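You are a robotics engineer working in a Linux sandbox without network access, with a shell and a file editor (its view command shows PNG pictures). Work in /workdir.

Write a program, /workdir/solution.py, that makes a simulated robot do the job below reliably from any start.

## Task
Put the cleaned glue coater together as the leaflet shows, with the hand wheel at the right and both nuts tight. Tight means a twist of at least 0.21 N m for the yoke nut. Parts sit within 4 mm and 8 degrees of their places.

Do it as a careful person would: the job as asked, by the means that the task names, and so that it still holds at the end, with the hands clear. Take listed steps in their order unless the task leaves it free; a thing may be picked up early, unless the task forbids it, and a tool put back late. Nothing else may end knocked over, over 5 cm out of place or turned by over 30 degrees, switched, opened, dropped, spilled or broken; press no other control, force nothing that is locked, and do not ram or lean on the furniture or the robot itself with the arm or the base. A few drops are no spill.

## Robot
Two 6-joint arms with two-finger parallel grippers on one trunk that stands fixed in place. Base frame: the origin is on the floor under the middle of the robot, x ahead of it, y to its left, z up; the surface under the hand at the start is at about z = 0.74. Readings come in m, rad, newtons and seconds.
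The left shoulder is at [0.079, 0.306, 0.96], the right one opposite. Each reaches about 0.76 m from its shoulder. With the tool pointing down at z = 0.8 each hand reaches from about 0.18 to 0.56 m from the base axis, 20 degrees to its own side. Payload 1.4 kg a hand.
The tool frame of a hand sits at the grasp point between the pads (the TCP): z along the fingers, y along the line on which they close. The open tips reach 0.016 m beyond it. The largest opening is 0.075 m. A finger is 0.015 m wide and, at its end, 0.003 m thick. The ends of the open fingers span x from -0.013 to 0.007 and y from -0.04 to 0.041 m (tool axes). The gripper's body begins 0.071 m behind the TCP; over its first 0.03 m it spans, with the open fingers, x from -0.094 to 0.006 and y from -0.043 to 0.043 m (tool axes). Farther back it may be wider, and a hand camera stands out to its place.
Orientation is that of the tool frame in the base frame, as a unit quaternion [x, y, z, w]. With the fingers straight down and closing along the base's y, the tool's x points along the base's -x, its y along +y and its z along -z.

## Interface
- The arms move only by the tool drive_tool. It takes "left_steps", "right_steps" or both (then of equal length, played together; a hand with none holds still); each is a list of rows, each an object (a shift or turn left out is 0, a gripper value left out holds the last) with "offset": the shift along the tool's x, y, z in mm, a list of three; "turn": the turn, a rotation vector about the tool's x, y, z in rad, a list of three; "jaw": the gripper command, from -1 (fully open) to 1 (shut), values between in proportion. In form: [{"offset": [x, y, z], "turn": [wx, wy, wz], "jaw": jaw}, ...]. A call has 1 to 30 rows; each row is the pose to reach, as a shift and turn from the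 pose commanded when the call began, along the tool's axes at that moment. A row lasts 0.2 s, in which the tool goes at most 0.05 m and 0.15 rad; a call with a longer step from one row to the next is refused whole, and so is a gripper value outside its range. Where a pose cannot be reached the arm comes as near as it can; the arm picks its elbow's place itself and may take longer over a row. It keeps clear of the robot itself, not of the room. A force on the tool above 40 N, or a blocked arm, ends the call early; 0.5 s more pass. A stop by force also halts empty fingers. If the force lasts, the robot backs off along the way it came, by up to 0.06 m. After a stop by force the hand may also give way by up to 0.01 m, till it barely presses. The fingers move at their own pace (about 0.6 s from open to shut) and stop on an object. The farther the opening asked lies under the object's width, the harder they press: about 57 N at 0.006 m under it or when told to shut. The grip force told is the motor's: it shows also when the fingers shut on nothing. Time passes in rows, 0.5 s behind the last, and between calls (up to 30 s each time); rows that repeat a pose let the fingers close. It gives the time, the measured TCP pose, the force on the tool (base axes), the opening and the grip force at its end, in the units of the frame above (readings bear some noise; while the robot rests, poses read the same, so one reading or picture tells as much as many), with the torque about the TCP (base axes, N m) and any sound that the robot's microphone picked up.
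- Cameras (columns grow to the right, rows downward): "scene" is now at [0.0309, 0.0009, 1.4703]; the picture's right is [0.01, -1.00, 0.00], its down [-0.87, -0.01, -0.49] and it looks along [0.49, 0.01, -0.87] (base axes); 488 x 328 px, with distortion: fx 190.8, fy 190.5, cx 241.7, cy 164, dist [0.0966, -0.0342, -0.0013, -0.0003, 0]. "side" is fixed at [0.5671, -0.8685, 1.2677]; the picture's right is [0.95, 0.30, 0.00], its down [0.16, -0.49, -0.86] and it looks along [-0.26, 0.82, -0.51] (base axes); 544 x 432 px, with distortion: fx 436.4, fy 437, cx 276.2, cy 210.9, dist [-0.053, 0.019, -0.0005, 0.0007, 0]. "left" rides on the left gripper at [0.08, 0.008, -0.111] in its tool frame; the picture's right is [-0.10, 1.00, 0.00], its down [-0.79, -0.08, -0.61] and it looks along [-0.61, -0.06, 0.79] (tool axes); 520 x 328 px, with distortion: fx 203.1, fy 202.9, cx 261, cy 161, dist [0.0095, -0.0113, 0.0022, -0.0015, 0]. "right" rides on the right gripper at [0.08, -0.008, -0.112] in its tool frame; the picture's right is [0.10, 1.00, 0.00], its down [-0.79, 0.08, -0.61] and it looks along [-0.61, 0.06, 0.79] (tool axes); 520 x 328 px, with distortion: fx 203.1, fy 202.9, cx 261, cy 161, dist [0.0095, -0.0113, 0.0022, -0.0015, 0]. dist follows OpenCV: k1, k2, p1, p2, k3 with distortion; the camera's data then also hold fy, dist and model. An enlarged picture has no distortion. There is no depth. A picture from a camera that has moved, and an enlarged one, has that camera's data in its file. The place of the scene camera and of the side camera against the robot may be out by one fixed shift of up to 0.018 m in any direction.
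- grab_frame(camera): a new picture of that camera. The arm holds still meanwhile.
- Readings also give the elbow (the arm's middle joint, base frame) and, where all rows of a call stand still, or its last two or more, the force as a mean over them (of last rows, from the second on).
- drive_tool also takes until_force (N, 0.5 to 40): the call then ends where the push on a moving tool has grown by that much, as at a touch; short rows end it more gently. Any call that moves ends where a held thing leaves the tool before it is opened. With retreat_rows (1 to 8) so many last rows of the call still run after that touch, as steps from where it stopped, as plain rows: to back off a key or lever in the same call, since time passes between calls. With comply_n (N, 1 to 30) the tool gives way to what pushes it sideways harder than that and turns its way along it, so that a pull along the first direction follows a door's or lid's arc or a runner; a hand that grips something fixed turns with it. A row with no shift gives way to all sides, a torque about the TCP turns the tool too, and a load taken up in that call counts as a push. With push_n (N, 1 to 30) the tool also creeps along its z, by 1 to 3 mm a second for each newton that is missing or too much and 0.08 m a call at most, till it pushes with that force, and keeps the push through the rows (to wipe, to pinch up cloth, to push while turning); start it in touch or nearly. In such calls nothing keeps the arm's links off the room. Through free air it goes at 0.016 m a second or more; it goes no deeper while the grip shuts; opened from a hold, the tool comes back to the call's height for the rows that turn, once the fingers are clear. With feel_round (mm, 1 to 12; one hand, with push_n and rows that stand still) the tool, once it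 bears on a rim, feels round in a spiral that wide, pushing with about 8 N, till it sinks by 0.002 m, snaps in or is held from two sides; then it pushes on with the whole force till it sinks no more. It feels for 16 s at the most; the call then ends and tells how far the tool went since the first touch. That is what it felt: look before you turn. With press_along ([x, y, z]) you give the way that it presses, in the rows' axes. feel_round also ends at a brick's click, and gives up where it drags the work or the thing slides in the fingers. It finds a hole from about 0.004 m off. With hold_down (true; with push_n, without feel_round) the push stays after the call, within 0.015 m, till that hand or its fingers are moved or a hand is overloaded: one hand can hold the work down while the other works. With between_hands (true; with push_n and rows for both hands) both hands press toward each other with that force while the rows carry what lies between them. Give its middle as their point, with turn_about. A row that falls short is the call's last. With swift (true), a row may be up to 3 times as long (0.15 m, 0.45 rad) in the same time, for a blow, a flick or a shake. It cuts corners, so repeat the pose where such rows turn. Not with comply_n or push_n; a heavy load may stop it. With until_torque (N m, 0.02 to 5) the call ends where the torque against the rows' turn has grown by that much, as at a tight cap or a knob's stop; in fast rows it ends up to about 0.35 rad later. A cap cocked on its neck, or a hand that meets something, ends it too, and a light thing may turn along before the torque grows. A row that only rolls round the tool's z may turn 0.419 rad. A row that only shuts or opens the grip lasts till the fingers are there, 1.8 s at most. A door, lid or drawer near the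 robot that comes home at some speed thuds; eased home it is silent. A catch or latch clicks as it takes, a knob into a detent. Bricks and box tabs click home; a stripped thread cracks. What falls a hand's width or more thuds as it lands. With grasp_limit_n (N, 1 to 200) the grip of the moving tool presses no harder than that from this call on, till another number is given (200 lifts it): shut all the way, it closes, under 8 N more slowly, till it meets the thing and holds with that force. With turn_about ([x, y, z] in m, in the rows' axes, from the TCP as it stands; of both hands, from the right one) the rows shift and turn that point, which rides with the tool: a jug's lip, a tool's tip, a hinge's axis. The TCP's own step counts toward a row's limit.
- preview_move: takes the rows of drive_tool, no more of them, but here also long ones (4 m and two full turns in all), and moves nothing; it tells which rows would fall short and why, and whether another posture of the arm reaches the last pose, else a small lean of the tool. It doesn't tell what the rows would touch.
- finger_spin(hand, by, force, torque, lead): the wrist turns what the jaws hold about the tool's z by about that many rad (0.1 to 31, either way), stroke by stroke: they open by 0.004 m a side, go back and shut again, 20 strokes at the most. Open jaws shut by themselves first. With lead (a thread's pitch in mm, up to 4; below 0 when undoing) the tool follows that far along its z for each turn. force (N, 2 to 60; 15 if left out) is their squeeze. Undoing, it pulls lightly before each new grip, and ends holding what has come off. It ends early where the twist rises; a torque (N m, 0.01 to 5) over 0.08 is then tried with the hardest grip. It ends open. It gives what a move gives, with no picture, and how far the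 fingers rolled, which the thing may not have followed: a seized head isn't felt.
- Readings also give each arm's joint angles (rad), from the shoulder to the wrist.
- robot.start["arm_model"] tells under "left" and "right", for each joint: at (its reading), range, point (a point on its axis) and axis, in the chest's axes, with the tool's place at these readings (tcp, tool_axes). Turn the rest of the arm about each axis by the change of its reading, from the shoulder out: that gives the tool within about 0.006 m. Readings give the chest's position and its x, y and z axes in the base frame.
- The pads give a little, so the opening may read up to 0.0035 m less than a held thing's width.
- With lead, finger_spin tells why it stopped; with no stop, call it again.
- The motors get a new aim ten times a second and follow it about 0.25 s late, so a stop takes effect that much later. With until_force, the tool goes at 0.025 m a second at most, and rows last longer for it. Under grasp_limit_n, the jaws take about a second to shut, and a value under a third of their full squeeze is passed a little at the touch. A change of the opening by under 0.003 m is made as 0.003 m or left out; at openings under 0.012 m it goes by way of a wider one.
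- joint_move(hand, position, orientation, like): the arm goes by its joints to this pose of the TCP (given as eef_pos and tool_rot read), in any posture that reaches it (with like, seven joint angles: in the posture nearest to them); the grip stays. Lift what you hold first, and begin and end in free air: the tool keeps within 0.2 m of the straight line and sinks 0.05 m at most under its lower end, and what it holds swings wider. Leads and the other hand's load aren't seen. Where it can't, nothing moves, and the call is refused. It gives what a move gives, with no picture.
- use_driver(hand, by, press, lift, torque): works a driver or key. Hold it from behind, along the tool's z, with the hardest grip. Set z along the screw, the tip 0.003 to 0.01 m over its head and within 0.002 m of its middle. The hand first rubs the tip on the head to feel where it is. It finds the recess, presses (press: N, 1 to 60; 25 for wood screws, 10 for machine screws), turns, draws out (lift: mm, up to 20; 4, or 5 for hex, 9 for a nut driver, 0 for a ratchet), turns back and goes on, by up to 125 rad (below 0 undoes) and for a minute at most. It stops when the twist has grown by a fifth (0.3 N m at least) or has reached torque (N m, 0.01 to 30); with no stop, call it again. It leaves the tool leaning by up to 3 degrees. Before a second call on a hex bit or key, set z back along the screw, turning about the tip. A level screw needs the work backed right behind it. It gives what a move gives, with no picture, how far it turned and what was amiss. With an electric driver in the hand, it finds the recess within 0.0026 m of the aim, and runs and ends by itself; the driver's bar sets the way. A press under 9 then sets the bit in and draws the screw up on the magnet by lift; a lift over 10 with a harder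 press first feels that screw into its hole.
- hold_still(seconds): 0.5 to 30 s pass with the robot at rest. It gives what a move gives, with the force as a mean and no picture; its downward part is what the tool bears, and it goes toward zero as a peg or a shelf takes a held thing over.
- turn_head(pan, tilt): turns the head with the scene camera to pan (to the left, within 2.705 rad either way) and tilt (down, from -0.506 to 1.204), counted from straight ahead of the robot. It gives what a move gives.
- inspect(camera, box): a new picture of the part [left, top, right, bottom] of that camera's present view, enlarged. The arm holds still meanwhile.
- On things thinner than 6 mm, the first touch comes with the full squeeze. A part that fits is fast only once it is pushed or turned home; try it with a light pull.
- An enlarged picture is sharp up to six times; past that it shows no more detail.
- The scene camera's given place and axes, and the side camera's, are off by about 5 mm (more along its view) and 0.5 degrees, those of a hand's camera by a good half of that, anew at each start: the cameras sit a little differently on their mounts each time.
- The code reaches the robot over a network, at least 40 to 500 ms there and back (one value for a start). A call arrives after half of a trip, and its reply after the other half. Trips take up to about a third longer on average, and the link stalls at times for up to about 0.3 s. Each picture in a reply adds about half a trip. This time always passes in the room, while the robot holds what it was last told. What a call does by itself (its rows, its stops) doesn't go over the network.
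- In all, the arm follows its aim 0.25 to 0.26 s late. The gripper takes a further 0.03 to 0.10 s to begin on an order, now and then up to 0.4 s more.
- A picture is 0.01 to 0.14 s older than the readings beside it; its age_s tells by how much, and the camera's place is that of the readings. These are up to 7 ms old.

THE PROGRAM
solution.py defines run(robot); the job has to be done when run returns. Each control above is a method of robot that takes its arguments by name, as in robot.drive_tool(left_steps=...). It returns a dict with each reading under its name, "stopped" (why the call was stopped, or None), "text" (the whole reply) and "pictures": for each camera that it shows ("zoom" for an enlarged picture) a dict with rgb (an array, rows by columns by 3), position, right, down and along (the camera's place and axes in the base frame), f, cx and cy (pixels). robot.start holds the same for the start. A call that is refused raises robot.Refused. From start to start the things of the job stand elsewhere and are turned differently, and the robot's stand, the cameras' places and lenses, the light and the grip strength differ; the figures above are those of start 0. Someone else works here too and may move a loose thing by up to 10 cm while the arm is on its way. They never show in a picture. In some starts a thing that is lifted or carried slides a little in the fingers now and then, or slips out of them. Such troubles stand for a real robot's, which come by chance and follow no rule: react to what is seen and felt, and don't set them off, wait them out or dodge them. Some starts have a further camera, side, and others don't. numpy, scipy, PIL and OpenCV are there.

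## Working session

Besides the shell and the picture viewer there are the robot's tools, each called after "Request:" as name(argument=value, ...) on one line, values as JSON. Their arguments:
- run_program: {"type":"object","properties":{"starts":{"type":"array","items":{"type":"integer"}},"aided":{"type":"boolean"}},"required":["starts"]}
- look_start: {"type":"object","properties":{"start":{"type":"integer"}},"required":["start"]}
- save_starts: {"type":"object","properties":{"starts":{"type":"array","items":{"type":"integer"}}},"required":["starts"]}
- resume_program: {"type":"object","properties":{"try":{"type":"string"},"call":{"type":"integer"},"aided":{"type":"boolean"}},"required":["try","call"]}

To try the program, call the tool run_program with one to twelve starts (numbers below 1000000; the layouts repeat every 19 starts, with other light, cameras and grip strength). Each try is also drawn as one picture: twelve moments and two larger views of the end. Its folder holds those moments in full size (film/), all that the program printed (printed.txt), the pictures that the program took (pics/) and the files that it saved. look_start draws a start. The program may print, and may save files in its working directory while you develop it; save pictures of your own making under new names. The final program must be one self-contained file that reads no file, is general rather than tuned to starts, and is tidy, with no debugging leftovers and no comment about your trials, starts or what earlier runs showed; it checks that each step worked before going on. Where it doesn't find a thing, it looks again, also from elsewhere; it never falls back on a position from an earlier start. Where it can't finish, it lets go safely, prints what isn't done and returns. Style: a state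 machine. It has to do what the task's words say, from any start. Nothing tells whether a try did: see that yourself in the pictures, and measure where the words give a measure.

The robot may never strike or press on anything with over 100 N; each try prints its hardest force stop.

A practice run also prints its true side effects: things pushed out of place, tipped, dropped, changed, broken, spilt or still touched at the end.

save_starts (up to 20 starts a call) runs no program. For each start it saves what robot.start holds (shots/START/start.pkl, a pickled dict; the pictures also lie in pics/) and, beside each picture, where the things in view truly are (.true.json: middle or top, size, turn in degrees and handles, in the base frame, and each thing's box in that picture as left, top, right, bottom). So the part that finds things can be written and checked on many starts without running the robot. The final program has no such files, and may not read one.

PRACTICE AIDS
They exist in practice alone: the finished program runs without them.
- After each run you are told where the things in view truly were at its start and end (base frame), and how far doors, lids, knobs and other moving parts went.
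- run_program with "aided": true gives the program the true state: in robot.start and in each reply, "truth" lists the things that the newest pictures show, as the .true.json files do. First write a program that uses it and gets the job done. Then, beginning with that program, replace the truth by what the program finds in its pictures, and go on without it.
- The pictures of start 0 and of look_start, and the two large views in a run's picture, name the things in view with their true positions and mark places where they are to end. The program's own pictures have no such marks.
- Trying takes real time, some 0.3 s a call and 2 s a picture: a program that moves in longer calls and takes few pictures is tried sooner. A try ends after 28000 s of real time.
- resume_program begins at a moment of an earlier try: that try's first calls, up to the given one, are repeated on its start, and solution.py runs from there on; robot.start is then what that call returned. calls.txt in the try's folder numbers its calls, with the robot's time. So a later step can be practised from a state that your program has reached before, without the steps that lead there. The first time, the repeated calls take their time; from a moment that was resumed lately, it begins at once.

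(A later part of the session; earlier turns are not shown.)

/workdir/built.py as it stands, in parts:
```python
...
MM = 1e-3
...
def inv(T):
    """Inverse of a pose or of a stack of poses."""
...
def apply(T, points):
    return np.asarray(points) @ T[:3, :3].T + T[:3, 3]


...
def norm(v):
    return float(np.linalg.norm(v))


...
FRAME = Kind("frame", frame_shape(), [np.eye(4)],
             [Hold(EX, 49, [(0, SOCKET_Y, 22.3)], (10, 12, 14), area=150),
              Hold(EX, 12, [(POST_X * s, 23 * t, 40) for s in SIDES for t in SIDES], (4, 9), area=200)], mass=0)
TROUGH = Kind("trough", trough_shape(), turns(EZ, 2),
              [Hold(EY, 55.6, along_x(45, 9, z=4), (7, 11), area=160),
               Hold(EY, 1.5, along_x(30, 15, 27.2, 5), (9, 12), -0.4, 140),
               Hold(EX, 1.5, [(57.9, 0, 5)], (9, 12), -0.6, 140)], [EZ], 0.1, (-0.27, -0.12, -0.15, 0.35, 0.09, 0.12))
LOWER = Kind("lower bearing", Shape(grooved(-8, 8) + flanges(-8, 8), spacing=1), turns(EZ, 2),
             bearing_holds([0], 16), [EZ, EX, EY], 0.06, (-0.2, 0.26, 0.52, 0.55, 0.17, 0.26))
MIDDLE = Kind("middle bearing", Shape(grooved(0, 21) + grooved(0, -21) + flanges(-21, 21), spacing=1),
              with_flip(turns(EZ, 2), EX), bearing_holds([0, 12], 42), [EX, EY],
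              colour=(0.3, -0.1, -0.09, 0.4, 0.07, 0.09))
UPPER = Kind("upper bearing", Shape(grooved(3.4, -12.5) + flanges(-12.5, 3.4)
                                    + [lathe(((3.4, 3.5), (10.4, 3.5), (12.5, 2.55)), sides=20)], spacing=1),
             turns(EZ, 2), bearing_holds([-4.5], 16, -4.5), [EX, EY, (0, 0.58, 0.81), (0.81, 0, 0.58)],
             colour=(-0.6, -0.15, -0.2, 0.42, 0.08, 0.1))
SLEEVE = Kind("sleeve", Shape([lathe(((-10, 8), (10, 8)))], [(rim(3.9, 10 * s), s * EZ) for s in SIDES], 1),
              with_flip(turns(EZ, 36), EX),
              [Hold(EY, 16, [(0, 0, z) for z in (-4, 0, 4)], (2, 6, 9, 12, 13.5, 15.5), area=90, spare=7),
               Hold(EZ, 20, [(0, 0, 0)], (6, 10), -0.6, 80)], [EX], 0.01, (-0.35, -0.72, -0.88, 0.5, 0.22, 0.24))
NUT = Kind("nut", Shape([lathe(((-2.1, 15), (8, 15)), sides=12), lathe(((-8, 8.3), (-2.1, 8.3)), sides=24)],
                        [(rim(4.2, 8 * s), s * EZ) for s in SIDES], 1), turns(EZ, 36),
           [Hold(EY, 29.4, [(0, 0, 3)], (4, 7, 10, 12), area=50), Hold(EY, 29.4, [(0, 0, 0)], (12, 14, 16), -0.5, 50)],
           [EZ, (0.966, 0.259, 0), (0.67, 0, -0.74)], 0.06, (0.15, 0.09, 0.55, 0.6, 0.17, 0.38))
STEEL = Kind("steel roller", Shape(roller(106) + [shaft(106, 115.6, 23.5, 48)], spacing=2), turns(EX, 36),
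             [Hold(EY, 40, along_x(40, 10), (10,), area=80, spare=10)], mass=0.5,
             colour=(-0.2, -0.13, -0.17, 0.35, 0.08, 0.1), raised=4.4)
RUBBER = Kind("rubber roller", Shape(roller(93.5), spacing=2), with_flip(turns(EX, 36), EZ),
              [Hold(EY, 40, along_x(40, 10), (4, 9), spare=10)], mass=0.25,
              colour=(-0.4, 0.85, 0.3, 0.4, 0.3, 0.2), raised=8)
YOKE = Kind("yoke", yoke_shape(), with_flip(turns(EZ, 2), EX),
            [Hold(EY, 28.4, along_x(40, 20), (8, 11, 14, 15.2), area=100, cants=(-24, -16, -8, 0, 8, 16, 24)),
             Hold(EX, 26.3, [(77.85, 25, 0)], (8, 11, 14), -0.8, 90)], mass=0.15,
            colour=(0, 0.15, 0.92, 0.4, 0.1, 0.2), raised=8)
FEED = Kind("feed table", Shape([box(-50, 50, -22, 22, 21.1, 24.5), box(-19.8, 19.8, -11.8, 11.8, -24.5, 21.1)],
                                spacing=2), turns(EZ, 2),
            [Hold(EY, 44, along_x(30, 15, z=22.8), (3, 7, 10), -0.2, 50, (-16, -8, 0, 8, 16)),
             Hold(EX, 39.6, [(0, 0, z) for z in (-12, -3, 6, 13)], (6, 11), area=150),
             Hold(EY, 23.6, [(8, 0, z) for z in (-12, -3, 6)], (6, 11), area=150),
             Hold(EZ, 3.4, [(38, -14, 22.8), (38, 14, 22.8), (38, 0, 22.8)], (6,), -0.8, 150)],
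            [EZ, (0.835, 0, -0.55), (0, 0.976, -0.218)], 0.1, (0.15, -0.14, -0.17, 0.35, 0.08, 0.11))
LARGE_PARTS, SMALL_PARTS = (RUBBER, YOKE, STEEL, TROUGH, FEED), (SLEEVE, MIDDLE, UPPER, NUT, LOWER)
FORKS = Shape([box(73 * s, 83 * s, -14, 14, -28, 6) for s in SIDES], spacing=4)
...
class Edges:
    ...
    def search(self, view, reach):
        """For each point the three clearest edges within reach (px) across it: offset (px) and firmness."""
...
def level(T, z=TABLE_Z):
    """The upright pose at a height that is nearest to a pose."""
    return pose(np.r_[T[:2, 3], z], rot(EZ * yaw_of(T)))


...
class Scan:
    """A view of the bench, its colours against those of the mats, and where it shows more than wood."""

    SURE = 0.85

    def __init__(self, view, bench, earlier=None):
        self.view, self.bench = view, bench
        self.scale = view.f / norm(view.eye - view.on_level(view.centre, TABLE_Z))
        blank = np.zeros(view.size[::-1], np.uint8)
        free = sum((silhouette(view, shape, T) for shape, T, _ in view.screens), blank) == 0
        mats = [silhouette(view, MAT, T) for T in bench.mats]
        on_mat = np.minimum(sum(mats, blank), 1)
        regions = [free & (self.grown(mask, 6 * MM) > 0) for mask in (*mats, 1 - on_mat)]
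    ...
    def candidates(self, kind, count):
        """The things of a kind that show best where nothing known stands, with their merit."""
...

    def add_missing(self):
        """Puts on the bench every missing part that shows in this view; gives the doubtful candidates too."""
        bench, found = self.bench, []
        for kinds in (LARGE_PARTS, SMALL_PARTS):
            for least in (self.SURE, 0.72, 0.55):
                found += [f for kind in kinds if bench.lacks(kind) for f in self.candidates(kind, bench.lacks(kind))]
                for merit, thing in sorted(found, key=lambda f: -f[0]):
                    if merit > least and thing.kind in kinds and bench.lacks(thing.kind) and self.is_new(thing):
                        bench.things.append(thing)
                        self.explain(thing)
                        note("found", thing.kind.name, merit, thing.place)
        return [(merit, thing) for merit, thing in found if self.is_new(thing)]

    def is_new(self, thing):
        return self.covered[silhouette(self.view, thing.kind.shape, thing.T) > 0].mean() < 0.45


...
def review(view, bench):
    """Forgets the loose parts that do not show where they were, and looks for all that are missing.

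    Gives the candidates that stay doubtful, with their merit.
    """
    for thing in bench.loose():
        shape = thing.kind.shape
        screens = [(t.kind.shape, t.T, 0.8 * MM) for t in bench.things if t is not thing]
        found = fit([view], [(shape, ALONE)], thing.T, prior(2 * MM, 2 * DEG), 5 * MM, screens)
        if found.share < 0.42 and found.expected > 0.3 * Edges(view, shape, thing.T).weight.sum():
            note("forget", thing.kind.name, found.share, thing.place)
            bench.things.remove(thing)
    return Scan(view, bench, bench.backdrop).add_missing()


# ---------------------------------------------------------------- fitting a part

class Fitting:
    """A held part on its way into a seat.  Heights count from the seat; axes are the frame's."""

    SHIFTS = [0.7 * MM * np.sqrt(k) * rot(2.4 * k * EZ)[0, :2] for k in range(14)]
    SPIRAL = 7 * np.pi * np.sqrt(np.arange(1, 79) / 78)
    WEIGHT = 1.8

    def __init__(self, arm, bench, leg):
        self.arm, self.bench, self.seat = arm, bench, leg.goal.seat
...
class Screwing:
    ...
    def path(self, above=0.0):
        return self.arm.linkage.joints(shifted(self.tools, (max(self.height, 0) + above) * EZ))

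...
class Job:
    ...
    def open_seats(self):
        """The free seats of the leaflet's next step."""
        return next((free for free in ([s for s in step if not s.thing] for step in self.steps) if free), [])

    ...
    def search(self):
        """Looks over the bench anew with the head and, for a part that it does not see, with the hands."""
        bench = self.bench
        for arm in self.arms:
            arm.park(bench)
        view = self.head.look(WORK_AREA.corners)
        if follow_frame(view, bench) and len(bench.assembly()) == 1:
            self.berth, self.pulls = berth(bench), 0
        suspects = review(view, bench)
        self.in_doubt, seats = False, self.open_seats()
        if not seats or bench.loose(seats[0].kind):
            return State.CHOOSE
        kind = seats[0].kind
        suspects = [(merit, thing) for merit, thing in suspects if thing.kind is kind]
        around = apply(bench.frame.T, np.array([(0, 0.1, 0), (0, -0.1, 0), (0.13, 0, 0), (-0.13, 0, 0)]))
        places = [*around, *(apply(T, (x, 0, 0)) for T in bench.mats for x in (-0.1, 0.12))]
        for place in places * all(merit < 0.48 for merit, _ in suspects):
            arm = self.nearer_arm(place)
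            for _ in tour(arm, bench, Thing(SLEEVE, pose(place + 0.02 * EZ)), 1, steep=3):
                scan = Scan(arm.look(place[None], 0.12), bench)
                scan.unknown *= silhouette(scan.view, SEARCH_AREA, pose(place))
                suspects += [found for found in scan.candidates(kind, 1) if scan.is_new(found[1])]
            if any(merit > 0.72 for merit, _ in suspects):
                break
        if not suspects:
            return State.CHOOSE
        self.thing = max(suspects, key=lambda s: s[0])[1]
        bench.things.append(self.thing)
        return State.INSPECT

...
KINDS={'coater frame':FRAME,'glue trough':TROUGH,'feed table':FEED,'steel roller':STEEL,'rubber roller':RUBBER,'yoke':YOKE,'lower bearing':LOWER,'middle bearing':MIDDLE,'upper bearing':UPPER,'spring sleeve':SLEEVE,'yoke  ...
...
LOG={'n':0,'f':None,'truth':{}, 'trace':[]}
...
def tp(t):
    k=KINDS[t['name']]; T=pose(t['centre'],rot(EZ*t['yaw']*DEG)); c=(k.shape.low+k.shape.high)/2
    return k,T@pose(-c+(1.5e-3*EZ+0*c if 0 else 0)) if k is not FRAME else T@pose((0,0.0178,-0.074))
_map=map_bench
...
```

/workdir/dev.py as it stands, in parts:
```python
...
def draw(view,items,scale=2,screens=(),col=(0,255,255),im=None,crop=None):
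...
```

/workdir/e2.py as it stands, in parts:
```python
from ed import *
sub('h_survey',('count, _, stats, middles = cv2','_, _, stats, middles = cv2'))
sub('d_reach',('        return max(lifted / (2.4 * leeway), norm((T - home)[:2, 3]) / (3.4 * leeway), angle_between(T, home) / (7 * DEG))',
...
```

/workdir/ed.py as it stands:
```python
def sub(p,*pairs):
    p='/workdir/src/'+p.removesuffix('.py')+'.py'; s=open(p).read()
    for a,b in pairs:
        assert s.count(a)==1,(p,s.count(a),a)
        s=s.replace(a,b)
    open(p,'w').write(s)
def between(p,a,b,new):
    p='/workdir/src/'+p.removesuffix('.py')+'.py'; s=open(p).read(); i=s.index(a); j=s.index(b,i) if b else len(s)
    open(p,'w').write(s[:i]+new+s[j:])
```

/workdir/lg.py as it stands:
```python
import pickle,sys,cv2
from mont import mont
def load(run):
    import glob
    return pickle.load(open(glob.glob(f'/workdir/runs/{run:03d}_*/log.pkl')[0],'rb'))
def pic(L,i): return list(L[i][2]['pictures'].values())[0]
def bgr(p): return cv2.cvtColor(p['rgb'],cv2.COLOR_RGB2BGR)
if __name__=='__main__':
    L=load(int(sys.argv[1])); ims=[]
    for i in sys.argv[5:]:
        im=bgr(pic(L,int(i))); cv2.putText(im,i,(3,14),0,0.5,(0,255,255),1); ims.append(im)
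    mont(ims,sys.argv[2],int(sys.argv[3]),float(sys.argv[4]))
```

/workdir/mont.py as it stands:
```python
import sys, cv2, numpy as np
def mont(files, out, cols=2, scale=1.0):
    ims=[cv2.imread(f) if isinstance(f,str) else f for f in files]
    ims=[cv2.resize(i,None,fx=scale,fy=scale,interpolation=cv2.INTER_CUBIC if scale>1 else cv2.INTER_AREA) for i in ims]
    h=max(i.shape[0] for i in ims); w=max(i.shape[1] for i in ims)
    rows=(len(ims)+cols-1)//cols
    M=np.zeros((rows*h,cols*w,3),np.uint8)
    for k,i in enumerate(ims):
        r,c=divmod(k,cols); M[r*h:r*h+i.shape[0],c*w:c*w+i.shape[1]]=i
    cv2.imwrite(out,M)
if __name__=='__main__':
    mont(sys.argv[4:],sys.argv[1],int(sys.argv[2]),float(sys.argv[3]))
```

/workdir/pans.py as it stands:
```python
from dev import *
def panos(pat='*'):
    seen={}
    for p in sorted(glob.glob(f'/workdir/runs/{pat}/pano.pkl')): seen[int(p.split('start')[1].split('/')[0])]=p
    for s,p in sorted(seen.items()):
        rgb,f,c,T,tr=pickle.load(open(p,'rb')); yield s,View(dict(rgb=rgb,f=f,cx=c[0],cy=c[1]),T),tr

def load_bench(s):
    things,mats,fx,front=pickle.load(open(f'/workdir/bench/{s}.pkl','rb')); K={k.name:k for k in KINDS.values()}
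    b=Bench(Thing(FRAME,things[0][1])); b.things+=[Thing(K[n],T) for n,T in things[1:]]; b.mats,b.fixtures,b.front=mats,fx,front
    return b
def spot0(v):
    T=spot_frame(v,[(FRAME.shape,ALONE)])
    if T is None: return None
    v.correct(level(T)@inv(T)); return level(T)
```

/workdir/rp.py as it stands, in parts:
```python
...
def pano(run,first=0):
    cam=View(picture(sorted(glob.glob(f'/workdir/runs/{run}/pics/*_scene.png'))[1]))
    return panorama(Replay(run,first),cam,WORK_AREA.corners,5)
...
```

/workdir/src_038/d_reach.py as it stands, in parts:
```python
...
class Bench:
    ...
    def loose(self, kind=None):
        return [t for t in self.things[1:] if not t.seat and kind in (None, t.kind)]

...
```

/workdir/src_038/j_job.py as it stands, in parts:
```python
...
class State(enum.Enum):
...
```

```bash
cd /workdir; diff -rq src src_038; python3 - <<'E'
from ed import *
sub('h_survey',
('''    def add_missing(self):
        """Puts on the bench every missing part that shows in this view; gives the doubtful candidates too."""
        bench, found = self.bench, []
        for kinds in (LARGE_PARTS, SMALL_PARTS):
            for least in (self.SURE, 0.72, 0.55):
''','''    def add_missing(self, ranks=RANKS, merits=(SURE, LIKELY, 0.55)):
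        """Puts on the bench every missing part that shows in this view; gives the doubtful candidates too."""
        bench, found = self.bench, []
        for kinds in ranks:
            for least in merits:
'''),
('''    SURE = 0.85
''','''    SURE, LIKELY = 0.85, 0.72
    # A plain or small shape also fits onto a piece of a richer one, which therefore has its turn first.
    RANKS = ((RUBBER, YOKE, STEEL, TROUGH), (FEED,), SMALL_PARTS)
'''),
('''    return Scan(view, bench, bench.backdrop).add_missing()''','''    return Scan(view, bench, bench.backdrop).add_missing()


def reclaim(view, bench, kind):
    """Looks for a missing part also where loose parts that are no larger were seen, as it may pass for one."""
    doubted = [t for t in bench.loose() if kind not in SMALL_PARTS or t.kind in SMALL_PARTS]
    bench.things = [t for t in bench.things if t not in doubted]
    scan = Scan(view, bench, bench.backdrop)
    scan.add_missing([[kind]], [Scan.LIKELY])
    ousted = [t for t in doubted if bench.loose(kind) and not scan.is_new(t)]
    bench.things += [t for t in doubted if t not in ousted]
    if ousted:
        review(view, bench)'''))
sub('b_parts',('LARGE_PARTS, SMALL_PARTS = (RUBBER, YOKE, STEEL, TROUGH, FEED), (SLEEVE, MIDDLE, UPPER, NUT, LOWER)','SMALL_PARTS = (SLEEVE, MIDDLE, UPPER, NUT, LOWER)'))
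sub('j_job',
('''        self.in_doubt, seats = False, self.open_seats()
        if not seats or bench.loose(seats[0].kind):
''','''        self.in_doubt, seats = False, self.open_seats()
        if seats and not bench.loose(seats[0].kind):
            reclaim(view, bench, seats[0].kind)
        if not seats or bench.loose(seats[0].kind):
'''),
('''if any(merit > 0.72 for merit, _ in suspects):''','''if any(merit > Scan.LIKELY for merit, _ in suspects):'''))
E
grep -n "\.things" src/*.py | cut -c1-170; grep -n "class Bench" -A32 src/d_reach.py; grep -n "class Thing" -A22 src/*.py
```

```text
Only in src_038: final.txt
src/d_reach.py:232:        self.things = [frame]
src/d_reach.py:239:        return [t for t in self.things[1:] if not t.seat and kind in (None, t.kind)]
src/d_reach.py:243:        return [(t.kind.shape, inv(self.frame.T) @ t.T) for t in self.things if t.seat or t is self.frame]
src/d_reach.py:247:        return 1 + (kind in SMALL_PARTS) - sum(t.kind is kind for t in self.things)
src/d_reach.py:252:            self.things.remove(thing)
src/d_reach.py:281:        for thing in self.things:
src/d_reach.py:286:        return np.vstack([self.fixtures] + [t.cloud for t in self.things if t not in without])
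src/e_plan.py:239:    bare.things = [t for t in bench.things if t not in others]
src/e_plan.py:359:    near = [cKDTree(t.cloud[::6, :2]) for t in bench.things[1:] if abs(t.place[1] - T[1, 3]) < 0.3]
src/g_measure.py:175:    near = [t for t in bench.things if t is not thing
src/h_survey.py:136:        for thing in bench.things[1:]:
src/h_survey.py:204:        screens, found = [(t.kind.shape, t.T, 0.8 * MM) for t in bench.things], []
src/h_survey.py:236:                        bench.things.append(thing)
src/h_survey.py:278:    bench.stands, bench.backdrop = [(STANDS[t.kind], t.T) for t in bench.things if t.kind in STANDS], view.rgb
src/h_survey.py:303:        screens = [(t.kind.shape, t.T, 0.8 * MM) for t in bench.things if t is not thing]
src/h_survey.py:307:            bench.things.remove(thing)
src/h_survey.py:314:    bench.things = [t for t in bench.things if t not in doubted]
src/h_survey.py:318:    bench.things += [t for t in doubted if t not in ousted]
src/i_fit.py:17:            pins = [apply(inv(bench.frame.T), t.place) for t in bench.things if t.kind is UPPER]
src/j_job.py:304:            self.slack_nuts = [seat] + [t.seat for t in bench.things if t.kind is NUT and t.seat and t is not thing]
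src/j_job.py:339:                bench.things.remove(thing)
src/j_job.py:382:        bench.things.append(self.thing)
227:class Bench:
228-    """What is known of the table and the things on it."""
229-
230-    def __init__(self, frame):
231-        self.frame = frame
232-        self.things = [frame]
233-        self.mats, self.stands, self.backdrop = [], [], None
234-        self.fixtures = np.zeros((0, 3))
235-        self.front = np.array([1.0, 0.0, -0.2])
236-        self.handicaps, self.misses = {}, []
237-
238-    def loose(self, kind=None):
239-        return [t for t in self.things[1:] if not t.seat and kind in (None, t.kind)]
240-
241-    def assembly(self):
242-        """The shapes of the frame and of the parts in their seats, with their poses in the frame."""
243-        return [(t.kind.shape, inv(self.frame.T) @ t.T) for t in self.things if t.seat or t is self.frame]
244-
245-    def lacks(self, kind):
246-        """How many parts of a kind are not accounted for."""
247-        return 1 + (kind in SMALL_PARTS) - sum(t.kind is kind for t in self.things)
248-
249-    def give_up(self, thing):
250-        """Forgets a loose part that a hand's camera did not find, and notes where that was."""
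251-        if thing in self.loose():
252-            self.things.remove(thing)
253-            self.misses.append(thing)
254-
255-    def inside(self, points):
256-        """How far points lie behind the table's front edge."""
257-        return points[..., :2] @ self.front[:2] + self.front[2]
258-
259-    def ground(self, points, swell=0.0):
src/d_reach.py:157:class Thing:
src/d_reach.py-158-    """A part on the bench, in a hand or in its seat."""
src/d_reach.py-159-
src/d_reach.py-160-    def __init__(self, kind, T):
src/d_reach.py-161-        self.kind, self.T = kind, T
src/d_reach.py-162-        self.seat, self.inspected = None, False
src/d_reach.py-163-
src/d_reach.py-164-    @property
src/d_reach.py-165-    def cloud(self):
src/d_reach.py-166-        return apply(self.T, self.kind.cloud)
src/d_reach.py-167-
src/d_reach.py-168-    @property
src/d_reach.py-169-    def place(self):
src/d_reach.py-170-        return self.T[:3, 3]
src/d_reach.py-171-
src/d_reach.py-172-
src/d_reach.py-173-class Seat:
src/d_reach.py-174-    """A part's place in the frame and the way down into it (heights above the seat, mm).
src/d_reach.py-175-
src/d_reach.py-176-    The part starts down at clear, meets its guides at mouth, and is let go at one
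src/d_reach.py-177-    of drops.  It is first stirred on the guides, where its friction is rub, up to
src/d_reach.py-178-    stirs times.  Then it meets them leaning (degrees about x and y) and off to one
src/d_reach.py-179-    side (mm along x and y), so that an edge catches as a shove (N) slides it to the
```

```bash
cd /workdir; cat > det2.py <<'E'
from rp import *
import io
part=int(sys.argv[1]); pat=sys.argv[2] if len(sys.argv)>2 else '*'
items=[(s,v,tr) for s,v,tr in panos(pat)]
if pat=='*': items+=[(int(r.split('start')[1]),r,None) for r in sorted(glob.glob('runs/038_*')+glob.glob('runs/040_*'))][::1]
for s,v,tr in items[::-1][part::2]:
    if isinstance(v,str): v=pano(os.path.basename(v))
    F=spot0(v)
    if F is None: print(s,'NO FRAME'); continue
    LOG['f']=None
    merits=[]
    def note(*a):
        if a[0]=='found': merits.append((a[1],round(a[2],2)))
    import dev; dev.note=note
    b=dev._map(v,F); out=[]
    if tr:
        TF=tp([t for t in tr if t['name']=='coater frame'][0])[1]; M=F@inv(level(TF))
        for t in tr:
            k=KINDS.get(t['name'])
            if k in (None,FRAME): continue
            e=[norm(apply(x.T,(k.shape.low+k.shape.high)/2)-apply(M,np.array(t['centre'])))/MM for x in b.things if x.kind is k]
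            if min(e,default=99)>8: out.append(f"{t['name']} {min(e,default=99):.0f} at {t['centre']} tilt {t['tilt']}")
    cross=[]
    if 'x' in sys.argv:
        every=list(b.things)
        for k in SMALL_PARTS:
            b.things=[t for t in every if t.kind is k or t.kind not in SMALL_PARTS]
            sc=Scan(v,b,b.backdrop)
            cross.append('%s %.2f'%(k.name[:3],max([m for m,t in sc.candidates(k,0.5) if sc.is_new(t)],default=0)))
        b.things=every
    print(s,len(b.things),'mats',len(b.mats),[m for m in merits if m[1]<0.68],out,*cross,flush=True)
E
python3 -c "import dev"; (OMP_NUM_THREADS=1 python3 det2.py 0 '*' x > v/d0.txt 2>&1 &  sleep 2; OMP_NUM_THREADS=1 python3 det2.py 1 '*' x > v/d1.txt 2>&1; wait); cat v/d0.txt v/d1.txt | sort -n
```

```text
Still running in the background as job /tmp/bash_jobs.1000/3c0606a7a7a8 (pid 14485).
```

```bash
cd /workdir; cat v/d0.txt v/d1.txt | sort -n
```

```text
31 16 mats 2 [] [] sle 0.38 mid 0.37 upp 0.59 nut 0.56 low 0.39
33 16 mats 2 [] ['spring sleeve 10 at [0.597, -0.4, 0.75] tilt 0'] sle 0.44 mid 0.42 upp 0.46 nut 0.61 low 0.47
34 16 mats 2 [] [] sle 0.31 mid 0.29 upp 0.40 nut 0.62 low 0.45
35 16 mats 2 [] [] sle 0.37 mid 0.44 upp 0.50 nut 0.58 low 0.47
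36 16 mats 2 [('middle bearing', np.float64(0.63))] [] sle 0.29 mid 0.42 upp 0.44 nut 0.53 low 0.56
38 16 mats 2 [] [] sle 0.28 mid 0.30 upp 0.56 nut 0.68 low 0.54
40 16 mats 2 [] [] sle 0.34 mid 0.78 upp 0.67 nut 0.76 low 0.40
42 16 mats 2 [] [] sle 0.29 mid 0.37 upp 0.51 nut 0.55 low 0.47
43 16 mats 2 [] [] sle 0.44 mid 0.37 upp 0.59 nut 0.62 low 0.64
45 16 mats 2 [] [] sle 0.35 mid 0.53 upp 0.43 nut 0.57 low 0.45
46 16 mats 2 [] ['middle bearing 13 at [0.563, -0.468, 0.75] tilt 90'] sle 0.45 mid 0.47 upp 0.55 nut 0.58 low 0.57
49 16 mats 2 [] [] sle 0.28 mid 0.37 upp 0.46 nut 0.60 low 0.48
51 16 mats 2 [('middle bearing', np.float64(0.59)), ('middle bearing', np.float64(0.57))] [] sle 0.36 mid 0.43 upp 0.45 nut 0.67 low 0.53
54 16 mats 2 [('lower bearing', np.float64(0.67))] [] sle 0.34 mid 0.43 upp 0.46 nut 0.58 low 0.43
55 16 mats 2 [] [] sle 0.30 mid 0.26 upp 0.51 nut 0.57 low 0.48
58 16 mats 2 [] [] sle 0.41 mid 0.44 upp 0.56 nut 0.63 low 0.50
60 16 mats 2 [('middle bearing', np.float64(0.64))] [] sle 0.41 mid 0.39 upp 0.50 nut 0.61 low 0.54
63 16 mats 2 [] [] sle 0.43 mid 0.49 upp 0.59 nut 0.72 low 0.55
66 16 mats 2 [] [] sle 0.45 mid 0.34 upp 0.55 nut 0.57 low 0.51
67 16 mats 2 [] ['spring sleeve 13 at [0.533, -0.402, 0.747] tilt 90'] sle 0.42 mid 0.43 upp 0.40 nut 0.59 low 0.58
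69 16 mats 2 [] [] sle 0.27 mid 0.31 upp 0.56 nut 0.62 low 0.38
71 16 mats 2 [] ['glue trough 10 at [0.392, 0.521, 0.758] tilt 11', 'spring sleeve 11 at [0.597, -0.4, 0.75] tilt 0'] sle 0.48 mid 0.45 upp 0.35 nut 0.63 low 0.45
76 16 mats 2 [] [] sle 0.34 mid 0.42 upp 0.57 nut 0.67 low 0.56
80 16 mats 2 [] [] sle 0.26 mid 0.31 upp 0.54 nut 0.53 low 0.51
81 16 mats 2 [] ['middle bearing 143 at [0.471, -0.365, 0.77] tilt 0'] sle 0.29 mid 0.72 upp 0.67 nut 0.66 low 0.46
83 16 mats 2 [] [] sle 0.37 mid 0.45 upp 0.43 nut 0.58 low 0.28
84 16 mats 2 [('lower bearing', np.float64(0.65))] [] sle 0.36 mid 0.35 upp 0.42 nut 0.60 low 0.59
87 16 mats 2 [] [] sle 0.31 mid 0.36 upp 0.46 nut 0.64 low 0.42
88 16 mats 2 [] [] sle 0.26 mid 0.29 upp 0.61 nut 0.45 low 0.32
91 16 mats 2 [] [] sle 0.27 mid 0.36 upp 0.56 nut 0.57 low 0.30
94 16 mats 2 [('middle bearing', np.float64(0.65)), ('middle bearing', np.float64(0.58))] [] sle 0.35 mid 0.53 upp 0.28 nut 0.56 low 0.49
95 16 mats 2 [] [] sle 0.26 mid 0.32 upp 0.62 nut 0.57 low 0.49
97 16 mats 2 [] [] sle 0.30 mid 0.70 upp 0.55 nut 0.62 low 0.57
98 16 mats 2 [] [] sle 0.49 mid 0.39 upp 0.61 nut 0.59 low 0.49
101 16 mats 2 [] [] sle 0.45 mid 0.49 upp 0.53 nut 0.72 low 0.50
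103 16 mats 2 [] [] sle 0.43 mid 0.28 upp 0.64 nut 0.60 low 0.45
104 16 mats 2 [] [] sle 0.43 mid 0.37 upp 0.52 nut 0.57 low 0.49
105 16 mats 2 [('middle bearing', np.float64(0.62))] [] sle 0.36 mid 0.50 upp 0.48 nut 0.51 low 0.43
107 16 mats 2 [] [] sle 0.28 mid 0.34 upp 0.54 nut 0.59 low 0.53
108 16 mats 2 [] [] sle 0.42 mid 0.38 upp 0.48 nut 0.64 low 0.55
109 16 mats 2 [] [] sle 0.49 mid 0.39 upp 0.39 nut 0.57 low 0.48
111 16 mats 2 [] [] sle 0.45 mid 0.46 upp 0.54 nut 0.52 low 0.41
112 16 mats 2 [('lower bearing', np.float64(0.65)), ('middle bearing', np.float64(0.58)), ('middle bearing', np.float64(0.57))] [] sle 0.32 mid 0.56 upp 0.50 nut 0.47 low 0.35
115 16 mats 2 [] [] sle 0.37 mid 0.48 upp 0.57 nut 0.63 low 0.52
118 16 mats 2 [] [] sle 0.26 mid 0.31 upp 0.50 nut 0.52 low 0.46
119 16 mats 2 [] [] sle 0.38 mid 0.74 upp 0.65 nut 0.67 low 0.48
121 16 mats 2 [] [] sle 0.30 mid 0.50 upp 0.47 nut 0.67 low 0.62
125 16 mats 2 [] [] sle 0.31 mid 0.38 upp 0.50 nut 0.64 low 0.49
129 16 mats 2 [] [] sle 0.33 mid 0.36 upp 0.50 nut 0.55 low 0.46
132 16 mats 2 [('middle bearing', np.float64(0.61)), ('middle bearing', np.float64(0.61))] [] sle 0.42 mid 0.54 upp 0.56 nut 0.52 low 0.49
```

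```bash
cd /workdir; python3 - <<'E'
from ed import *
between('h_survey','def reclaim(',None,'''def reclaim(view, bench, kind):
    """Looks for a missing part where other loose parts were seen, as it may have passed for one; gives it or None."""
    doubted = [t for t in bench.loose() if kind not in SMALL_PARTS or t.kind in SMALL_PARTS]
    bench.things = [t for t in bench.things if t not in doubted]
    scan = Scan(view, bench, bench.backdrop)
    scan.add_missing([[kind]], [Scan.LIKELY])
    found = bench.loose(kind)
    bench.things += [t for t in doubted if not found or scan.is_new(t)]
    if not found:
        return None
    Scan(view, bench, bench.backdrop).add_missing()
    return found[0]
''')
sub('j_job',
('''        if seats and not bench.loose(seats[0].kind):
            reclaim(view, bench, seats[0].kind)
''',''),
('''            if any(merit > Scan.LIKELY for merit, _ in suspects):
                break
        if not suspects:
            return State.CHOOSE
        self.thing = max(suspects, key=lambda s: s[0])[1]
        bench.things.append(self.thing)
        return State.INSPECT
''','''            if any(merit > Scan.LIKELY for merit, _ in suspects):
                break
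        merit, suspect = max(suspects, key=lambda s: s[0], default=(0, None))
        self.thing = reclaim(view, bench, kind) if merit < Scan.LIKELY else None
        if suspect and not self.thing:
            self.thing = suspect
            bench.things.append(suspect)
        return State.INSPECT if self.thing else State.CHOOSE
'''))
E
grep -n "self.thing" src/j_job.py | wc -l; sleep 240; cat v/d0.txt v/d1.txt | sort -n | head -20
```

```text
23
4 16 mats 2 [] [] sle 0.35 mid 0.41 upp 0.61 nut 0.55 low 0.51
9 16 mats 2 [] [] sle 0.44 mid 0.35 upp 0.55 nut 0.62 low 0.50
11 16 mats 2 [('middle bearing', np.float64(0.63))] [] sle 0.28 mid 0.40 upp 0.51 nut 0.59 low 0.54
21 16 mats 2 [('middle bearing', np.float64(0.63))] [] sle 0.49 mid 0.50 upp 0.49 nut 0.58 low 0.58
24 16 mats 2 [] [] sle 0.40 mid 0.38 upp 0.63 nut 0.61 low 0.58
26 16 mats 2 [] [] sle 0.34 mid 0.53 upp 0.41 nut 0.59 low 0.47
29 16 mats 2 [] ['spring sleeve 12 at [0.533, -0.402, 0.747] tilt 90'] sle 0.42 mid 0.43 upp 0.55 nut 0.63 low 0.29
31 16 mats 2 [] [] sle 0.38 mid 0.37 upp 0.59 nut 0.56 low 0.39
32 16 mats 2 [] [] sle 0.38 mid 0.46 upp 0.49 nut 0.73 low 0.41
33 16 mats 2 [] ['spring sleeve 10 at [0.597, -0.4, 0.75] tilt 0'] sle 0.44 mid 0.42 upp 0.46 nut 0.61 low 0.47
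34 16 mats 2 [] [] sle 0.31 mid 0.29 upp 0.40 nut 0.62 low 0.45
35 16 mats 2 [] [] sle 0.37 mid 0.44 upp 0.50 nut 0.58 low 0.47
36 16 mats 2 [('middle bearing', np.float64(0.63))] [] sle 0.29 mid 0.42 upp 0.44 nut 0.53 low 0.56
38 16 mats 2 [] [] sle 0.28 mid 0.30 upp 0.56 nut 0.68 low 0.54
40 16 mats 2 [] [] sle 0.34 mid 0.78 upp 0.67 nut 0.76 low 0.40
42 16 mats 2 [] [] sle 0.29 mid 0.37 upp 0.51 nut 0.55 low 0.47
43 16 mats 2 [] [] sle 0.44 mid 0.37 upp 0.59 nut 0.62 low 0.64
45 16 mats 2 [] [] sle 0.35 mid 0.53 upp 0.43 nut 0.57 low 0.45
46 16 mats 2 [] ['middle bearing 13 at [0.563, -0.468, 0.75] tilt 90'] sle 0.45 mid 0.47 upp 0.55 nut 0.58 low 0.57
49 16 mats 2 [] [] sle 0.28 mid 0.37 upp 0.46 nut 0.60 low 0.48
```

```bash
cd /workdir; pkill -f det2.py; cat > d81.py <<'E'
from rp import *
import dev
ims=[]
for s,v,tr in panos():
    if s not in (81,40): continue
    F=spot0(v); LOG['f']=sys.stdout
    def note(*a):
        if 'middle' in str(a[1]) : print(s,*[round(float(x),2) if isinstance(x,(float,np.floating)) else x for x in a])
    dev.note=note
    b=dev._map(v,F)
    im=draw(v,[(t.kind.shape,t.T) for t in b.things if t.kind is MIDDLE],1)
    ims.append(cv2.resize(im[100:750,1150:2150],None,fx=0.9,fy=0.9))
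cv2.imwrite('v/a.png',np.vstack(ims))
E
python3 d81.py
```

```text
40   candidate middle bearing 1.09 0.73 0.72 0.0 [ 0.375 -0.473  0.756]
40   candidate middle bearing 0.78 0.66 0.37 0.12 [ 0.423 -0.243  0.77 ]
40   candidate middle bearing 0.27 0.21 0.18 0.01 [ 0.402 -0.401  0.77 ]
40   candidate middle bearing 0.29 0.21 0.19 0.01 [ 0.443 -0.356  0.77 ]
40   candidate middle bearing 0.21 0.23 0.14 0.0 [ 0.492 -0.279  0.765]
40 found middle bearing 1.09 [ 0.375 -0.473  0.756]
40   candidate middle bearing 0.78 0.66 0.37 0.12 [ 0.423 -0.243  0.77 ]
40   candidate middle bearing 0.78 0.52 0.55 0.02 [0.65  0.136 0.753]
40   candidate middle bearing 0.25 0.36 0.12 0.11 [0.302 0.684 0.75 ]
40   candidate middle bearing -0.11 0.1 0.05 0.09 [0.6   0.117 0.762]
40 found middle bearing 0.78 [ 0.423 -0.243  0.77 ]
81   candidate middle bearing 0.91 0.73 0.49 0.15 [ 0.366 -0.261  0.77 ]
81   candidate middle bearing 0.72 0.62 0.4 0.18 [ 0.47  -0.357  0.772]
81   candidate middle bearing 0.33 0.23 0.21 0.01 [ 0.432 -0.261  0.77 ]
81   candidate middle bearing 0.3 0.25 0.18 0.02 [ 0.379 -0.348  0.77 ]
81   candidate middle bearing -0.19 0.0 0.05 0.03 [0.588 0.161 0.772]
81 found middle bearing 0.91 [ 0.366 -0.261  0.77 ]
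81   candidate middle bearing 0.72 0.61 0.4 0.18 [ 0.47  -0.357  0.772]
81   candidate middle bearing 0.78 0.36 0.85 0.02 [0.714 0.296 0.764]
81   candidate middle bearing -0.15 0.02 0.07 0.08 [ 0.607 -0.017  0.756]
81   candidate middle bearing 0.48 0.35 0.3 0.05 [ 0.507 -0.386  0.758]
81 found middle bearing 0.78 [0.714 0.296 0.764]Traceback (most recent call last):
  File "/workdir/d81.py", line 13, in <module>
    cv2.imwrite('v/a.png',np.vstack(ims))
                          ~~~~~~~~~^^^^^
    return _nx.concatenate(arrs, 0, dtype=dtype, casting=casting)
           ~~~~~~~~~~~~~~~^^^^^^^^^^^^^^^^^^^^^^^^^^^^^^^^^^^^^^^
ValueError: all the input array dimensions except for the concatenation axis must match exactly, but along dimension 1, the array at index 0 has size 619 and the array at index 1 has size 900
```

View /workdir/v/a.png

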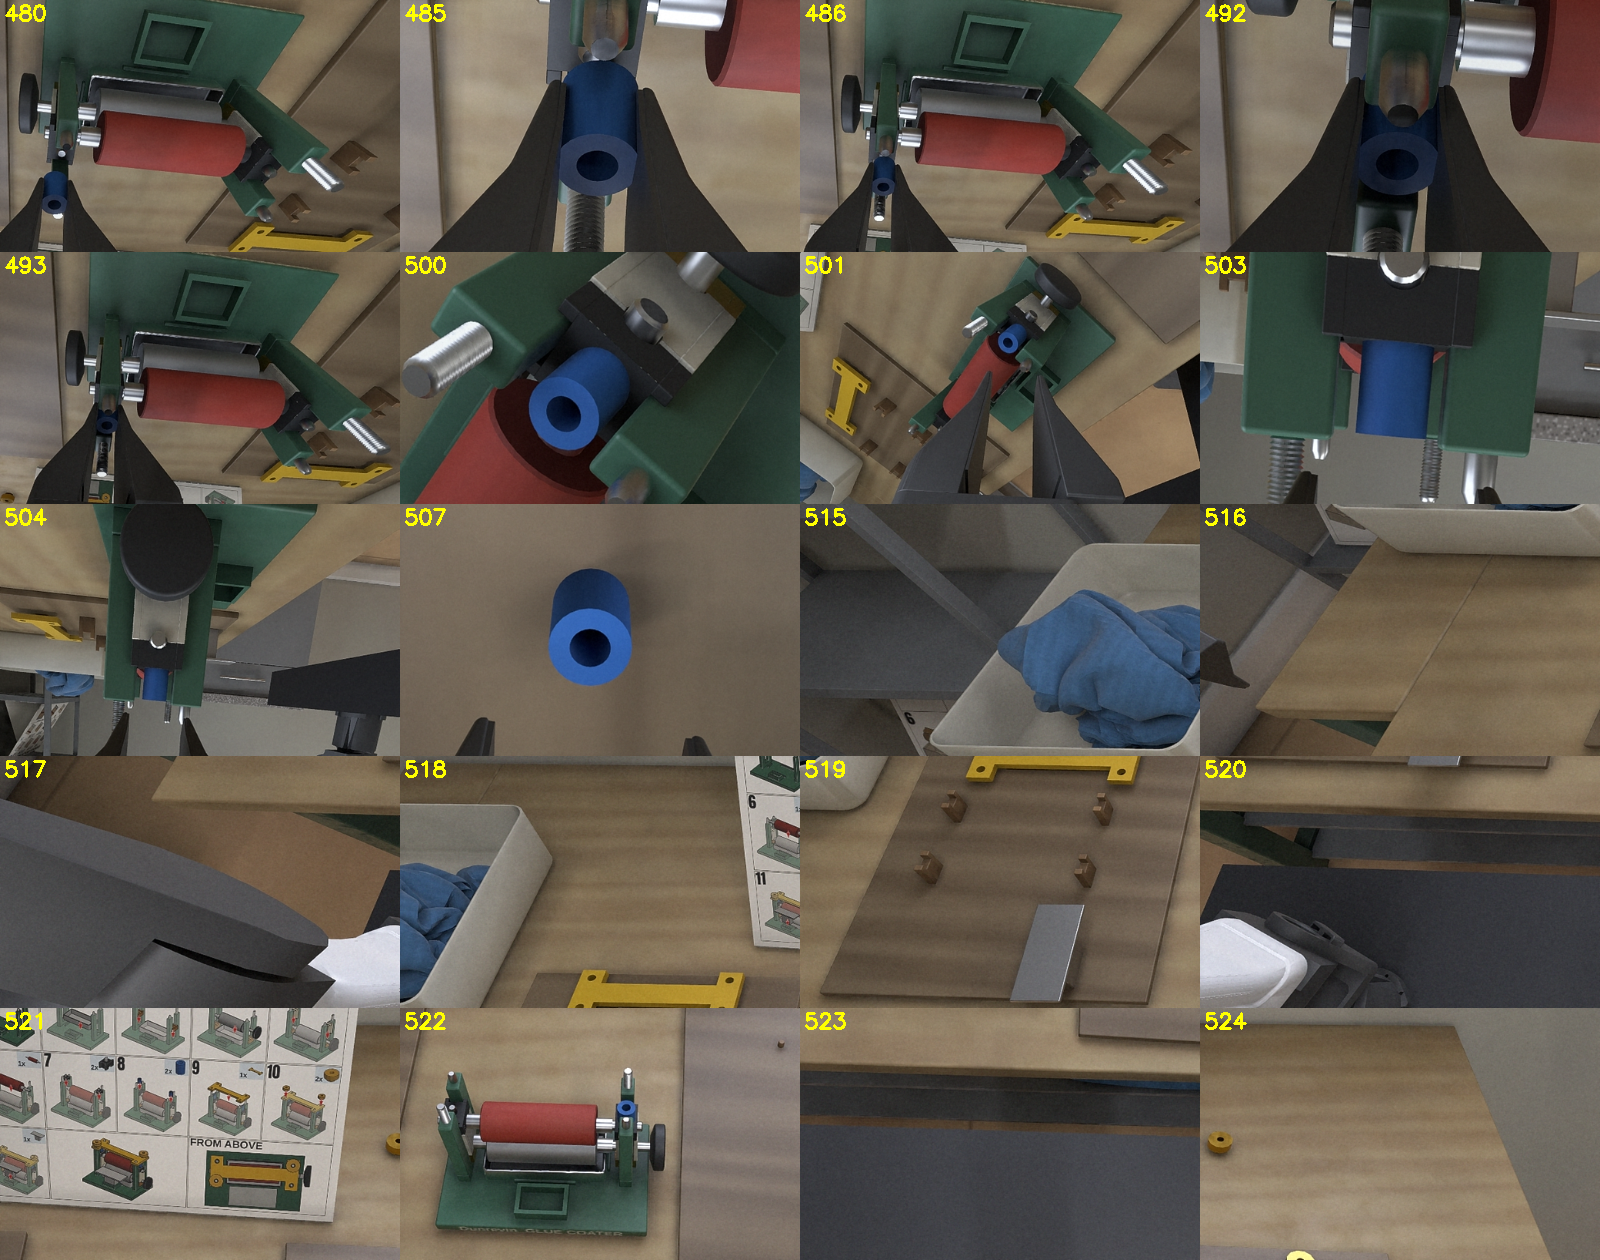

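```bash
cd /workdir; python3 - <<'E'
import glob,re
n=0
for f in sorted(glob.glob('runs/03[2-7]_*/notes.txt')):
    L=open(f).read().split('\n'); kind=''
    for i,l in enumerate(L):
        if ' PLAN ' in l: kind=' '.join(l.split()[2:4])
        m=re.match(r'(\d+)\s+down (\S+) \[(.*)\]',l)
        if m:
            n+=1; z=float(m[3].split()[2])-float(m[2])
            if z>7:
                print(f.split('/')[1],kind); print('\n'.join('    '+x[:150] for x in L[i-1:i+12] if re.search('depth|down|CHECK |TROUBLE|SEATED|TRUE',x)))
        if 'STOPPED' in l: print(f.split('/')[1],kind,l[:140],'|',L[i-1][:80])
print(n)
E
sed -n 173,226p src/d_reach.py
```

```text
032_start40 middle bearing
    358   depth [ 0.489  1.897 -4.214] [-0.3  0.7  0.4]
    359   down 0.0 [ 0.157  4.015 32.417]
    361   down 0.0 [-1.187  3.63  30.787]
    372 CHECK middle bearing 0.66 1889.18 [-0.1 -0.5  4.7 -0.8 -1.4 -0.2] 2.06
    375 CHECK middle bearing 0.69 2428.65 [-0.1 -0.3  4.6 -0.3 -1.4 -0.3] 2.03
    378 CHECK middle bearing 0.7 3074.08 [-0.1 -0.3  4.6 -0.3 -1.4 -0.2] 2.03
    378 NOT SEATED
    379    TRUE middle bearing [-78.   0.  69.] -180.0 2
032_start40 middle bearing
    359   down 0.0 [ 0.157  4.015 32.417]
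    361   down 0.0 [-1.187  3.63  30.787]
    372 CHECK middle bearing 0.66 1889.18 [-0.1 -0.5  4.7 -0.8 -1.4 -0.2] 2.06
    375 CHECK middle bearing 0.69 2428.65 [-0.1 -0.3  4.6 -0.3 -1.4 -0.3] 2.03
    378 CHECK middle bearing 0.7 3074.08 [-0.1 -0.3  4.6 -0.3 -1.4 -0.2] 2.03
    378 NOT SEATED
    379    TRUE middle bearing [-78.   0.  69.] -180.0 2
    379    TRUE middle bearing [78. -1. 65.] -1.0 0
032_start43 nut 1 715 STOPPED stopped in row 5 (left hand): the held thing left the tool; the commanded pose is now the measured one | 714   gap 26.9 29.4
032_start49 lower bearing
    194   depth [ 0.07  -0.468 -7.08 ] [-0.1  0.5  0.3]
    195   down 30.0 [-2.939  3.627 81.73 ]
    197   down 30.0 [-2.139  2.872 81.781]
    209 CHECK lower bearing 0.87 1296.2 [-0.   0.1  0.6 -0.4 -0.4 -0.2] 0.31
    210    TRUE lower bearing [-78.   1.  36.] -180.0 0
    210    TRUE lower bearing [78. -0. 36.] 0.0 0
032_start49 lower bearing
    195   down 30.0 [-2.939  3.627 81.73 ]
    197   down 30.0 [-2.139  2.872 81.781]
    209 CHECK lower bearing 0.87 1296.2 [-0.   0.1  0.6 -0.4 -0.4 -0.2] 0.31
    210    TRUE lower bearing [-78.   1.  36.] -180.0 0
    210    TRUE lower bearing [78. -0. 36.] 0.0 0
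032_start55 nut 1 631 STOPPED stopped in row 2 (right hand): the held thing left the tool; the commanded pose is now the measured one | 630   gap 26.9 29.4
033_start40 middle bearing
    367   depth [ 0.649 -0.061 -4.738] [ 0.5  1.1 -0.4]
    368   down 0.0 [-1.777  1.519 33.922]
    370   down 0.0 [-2.316  1.144 32.46 ]
    381 CHECK middle bearing 0.75 1865.06 [-0.1 -0.2  0.8  0.   0.2 -0.4] 0.34
    382    TRUE middle bearing [-79.   0.  65.] 179.0 0
    382    TRUE middle bearing [78. -1. 65.] 0.0 0
033_start40 middle bearing
    368   down 0.0 [-1.777  1.519 33.922]
    370   down 0.0 [-2.316  1.144 32.46 ]
    381 CHECK middle bearing 0.75 1865.06 [-0.1 -0.2  0.8  0.   0.2 -0.4] 0.34
    382    TRUE middle bearing [-79.   0.  65.] 179.0 0
    382    TRUE middle bearing [78. -1. 65.] 0.0 0
033_start51  106 STOPPED stopped in row 3 (left hand): the arm was blocked; the commanded pose is now the measured one | 105   pull 16.33 [ 5.  -3.9  1.4 -1.5 -0.7  0.4]
033_start54  86 STOPPED stopped in row 5 (left hand): the held thing left the tool; the commanded pose is now the measured one | 85   pull 18.82 [37.2 -1.1  5.5 -2.1  0.2  0.5]
033_start60 upper bearing 522 STOPPED stopped in row 9 (right hand): the held thing left the tool; the commanded pose is now the measured one | 521 STATE FIT
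033_start63 sleeve 1 680 STOPPED stopped in row 18 (right hand): the held thing left the tool; the commanded pose is now the measured one | 679 STATE FIT
033_start63 nut 1 1138 STOPPED stopped in row 12 (right hand): the held thing left the tool; the commanded pose is now the measured one | 1132 nut 0.53 1.48
033_start66  81 STOPPED stopped in row 5 (left hand): the arm was blocked; the commanded pose is now the measured one | 80   pull 18.08 [81.4 -1.8  0.8 -0.6 -2.6 -0.6]
033_start69  108 STOPPED stopped in row 30 (left hand): the arm was blocked; the commanded pose is now the measured one | 107   pull 16.94 [-3.9  1.4  1.   0.4  1.  -0.2]
033_start71 middle bearing 316 STOPPED stopped in row 5 (right hand): the held thing left the tool; the commanded pose is now the measured one | 315   gap 19.7 20.0
037_start76 yoke 1 566 STOPPED stopped in row 5 (left hand): the held thing left the tool; the commanded pose is now the measured one | 565   gap 27.9 28.4
037_start76 yoke 1 595 STOPPED stopped in row 7 (left hand): the held thing left the tool; the commanded pose is now the measured one | 594 STATE FIT
037_start80 steel roller 236 STOPPED stopped in row 7 (left hand): the held thing left the tool; the commanded pose is now the measured one | 235 STATE FIT
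037_start80 steel roller 264 STOPPED stopped in row 5 (left hand): the held thing left the tool; the commanded pose is now the measured one | 263   gap 38.9 40.0
037_start83 lower bearing 163 STOPPED stopped in row 7 (right hand): the held thing left the tool; the commanded pose is now the measured one | 162 STATE FIT
037_start83 lower bearing
    256   depth [-0.569 -2.073 -5.391] [-1.2  7.5 -0.2]
    257   down 50.0 [-1.071  0.798 58.761]
    259   down 50.0 [-0.066 -1.007 47.78 ]
    270 CHECK lower bearing 0.86 1618.37 [ 0.3  0.  -0.1  0.5 -0.3 -0.5] 0.1
    271    TRUE lower bearing [78. -0. 36.] -180.0 0
    271    TRUE lower bearing [-78.   0.  36.] -1.0 0
037_start83 yoke 1 628 STOPPED stopped in row 5 (left hand): the held thing left the tool; the commanded pose is now the measured one | 627 STATE FIT
037_start83 nut 1 845 STOPPED stopped in row 5 (right hand): the held thing left the tool; the commanded pose is now the measured one | 844   gap 28.4 29.4
321
class Seat:
    """A part's place in the frame and the way down into it (heights above the seat, mm).

    The part starts down at clear, meets its guides at mouth, and is let go at one
    of drops.  It is first stirred on the guides, where its friction is rub, up to
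    stirs times.  Then it meets them leaning (degrees about x and y) and off to one
    side (mm along x and y), so that an edge catches as a shove (N) slides it to the
    middle.  On its way down it is pushed outward (N), past the collar of a roller
    below it.  The fingers then open by spare.
    """

    def __init__(self, kind, at, clear, mouth, drops, stirs, lean, aside, shove=2.5, rub=0.35, outward=0, spare=9):
        self.kind, self.at = kind, pose(np.array(at) * MM)
        self.clear, self.mouth, self.drops = clear * MM, mouth * MM, np.array(drops) * MM
        self.stirs, self.rub = stirs, rub
        self.lean, self.aside, self.shove = np.array(lean) * DEG, np.array(aside) * MM, shove
        self.outward, self.spare = outward * np.sign(at[0]), spare * MM
        self.thing, self.tries = None, 0

    def off(self, T):
        """How far a pose (frame's axes) is from this seat; under 1 the part sits in it."""
        home = self.home(T)
        middle = np.vstack([np.diag(self.kind.shape.low), np.diag(self.kind.shape.high)])
        lifted = (apply(T, middle) - apply(home, middle))[:, 2].max() - (8.5 * MM if self.kind is NUT else 0)
        leeway = 1.4 * MM if self.kind in (STEEL, RUBBER) else MM
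        aside = norm((T - home)[:2, 3])
        return max(lifted / (2.4 * leeway), aside / (3.4 * leeway), angle_between(T, home) / (7 * DEG))

    def home(self, T):
        """The part's pose in this seat that looks right and is turned most like T (frame's axes)."""
        at = self.kind.nearest(self.at, T)
        if self.kind.axis is not None:
            at[:3, :3] = swing(T[:3, :3] @ self.kind.axis, at[:3, :3] @ self.kind.axis) @ T[:3, :3]
        return at


def leaflet_steps():
    """The seats in the order of the leaflet; those of one step are in one list."""
    def pair(kind, z, *way, y=0, **more):
        return [Seat(kind, (POST_X * s, y * s, z), *way, **more) for s in SIDES]

    slot, groove = (1, (-4.5, 9), (3, -3)), (2, (0, 3), (-3, 0))
    return [[Seat(TROUGH, (0, 0, 25.2), 120, 4.2, (0,), 0, (-4, 2.5), (-3, -3), 2)],
            pair(LOWER, 36.1, 133, 95.9, (30, 50, 65, 78, 84), *slot),
            [Seat(STEEL, (0, 0, 43.8), 124, 5, (0, 3), *groove, spare=2.4)],
            pair(MIDDLE, 65.1, 117, 79.9, (0, 20, 35, 50, 65), *slot, outward=2),
            [Seat(RUBBER, (0, 0, 85.8), 82, 5, (0, 3), *groove)],
            pair(UPPER, 98.4, 75, 38.1, (0, 12, 22, 28), *slot, outward=2),
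            pair(SLEEVE, 111.5, 40, 8.5, (0, 2), 2, (0, 12), (2.5, 0), rub=0.75),
            [Seat(YOKE, (0, 0, 127.8), 42, 26, (0, 6), 4, (0, 0), (1.5, 1.5), 1)],
            pair(NUT, 140, 34, 17.8, (8.5,), 2, (-8, 8), (2, 2), 1, 0.45, y=STUD_Y),
            [Seat(FEED, (0, SOCKET_Y, 39), 45, 13.8, (0, 4), 1, (-6, 4), (-3, -3))]]
```

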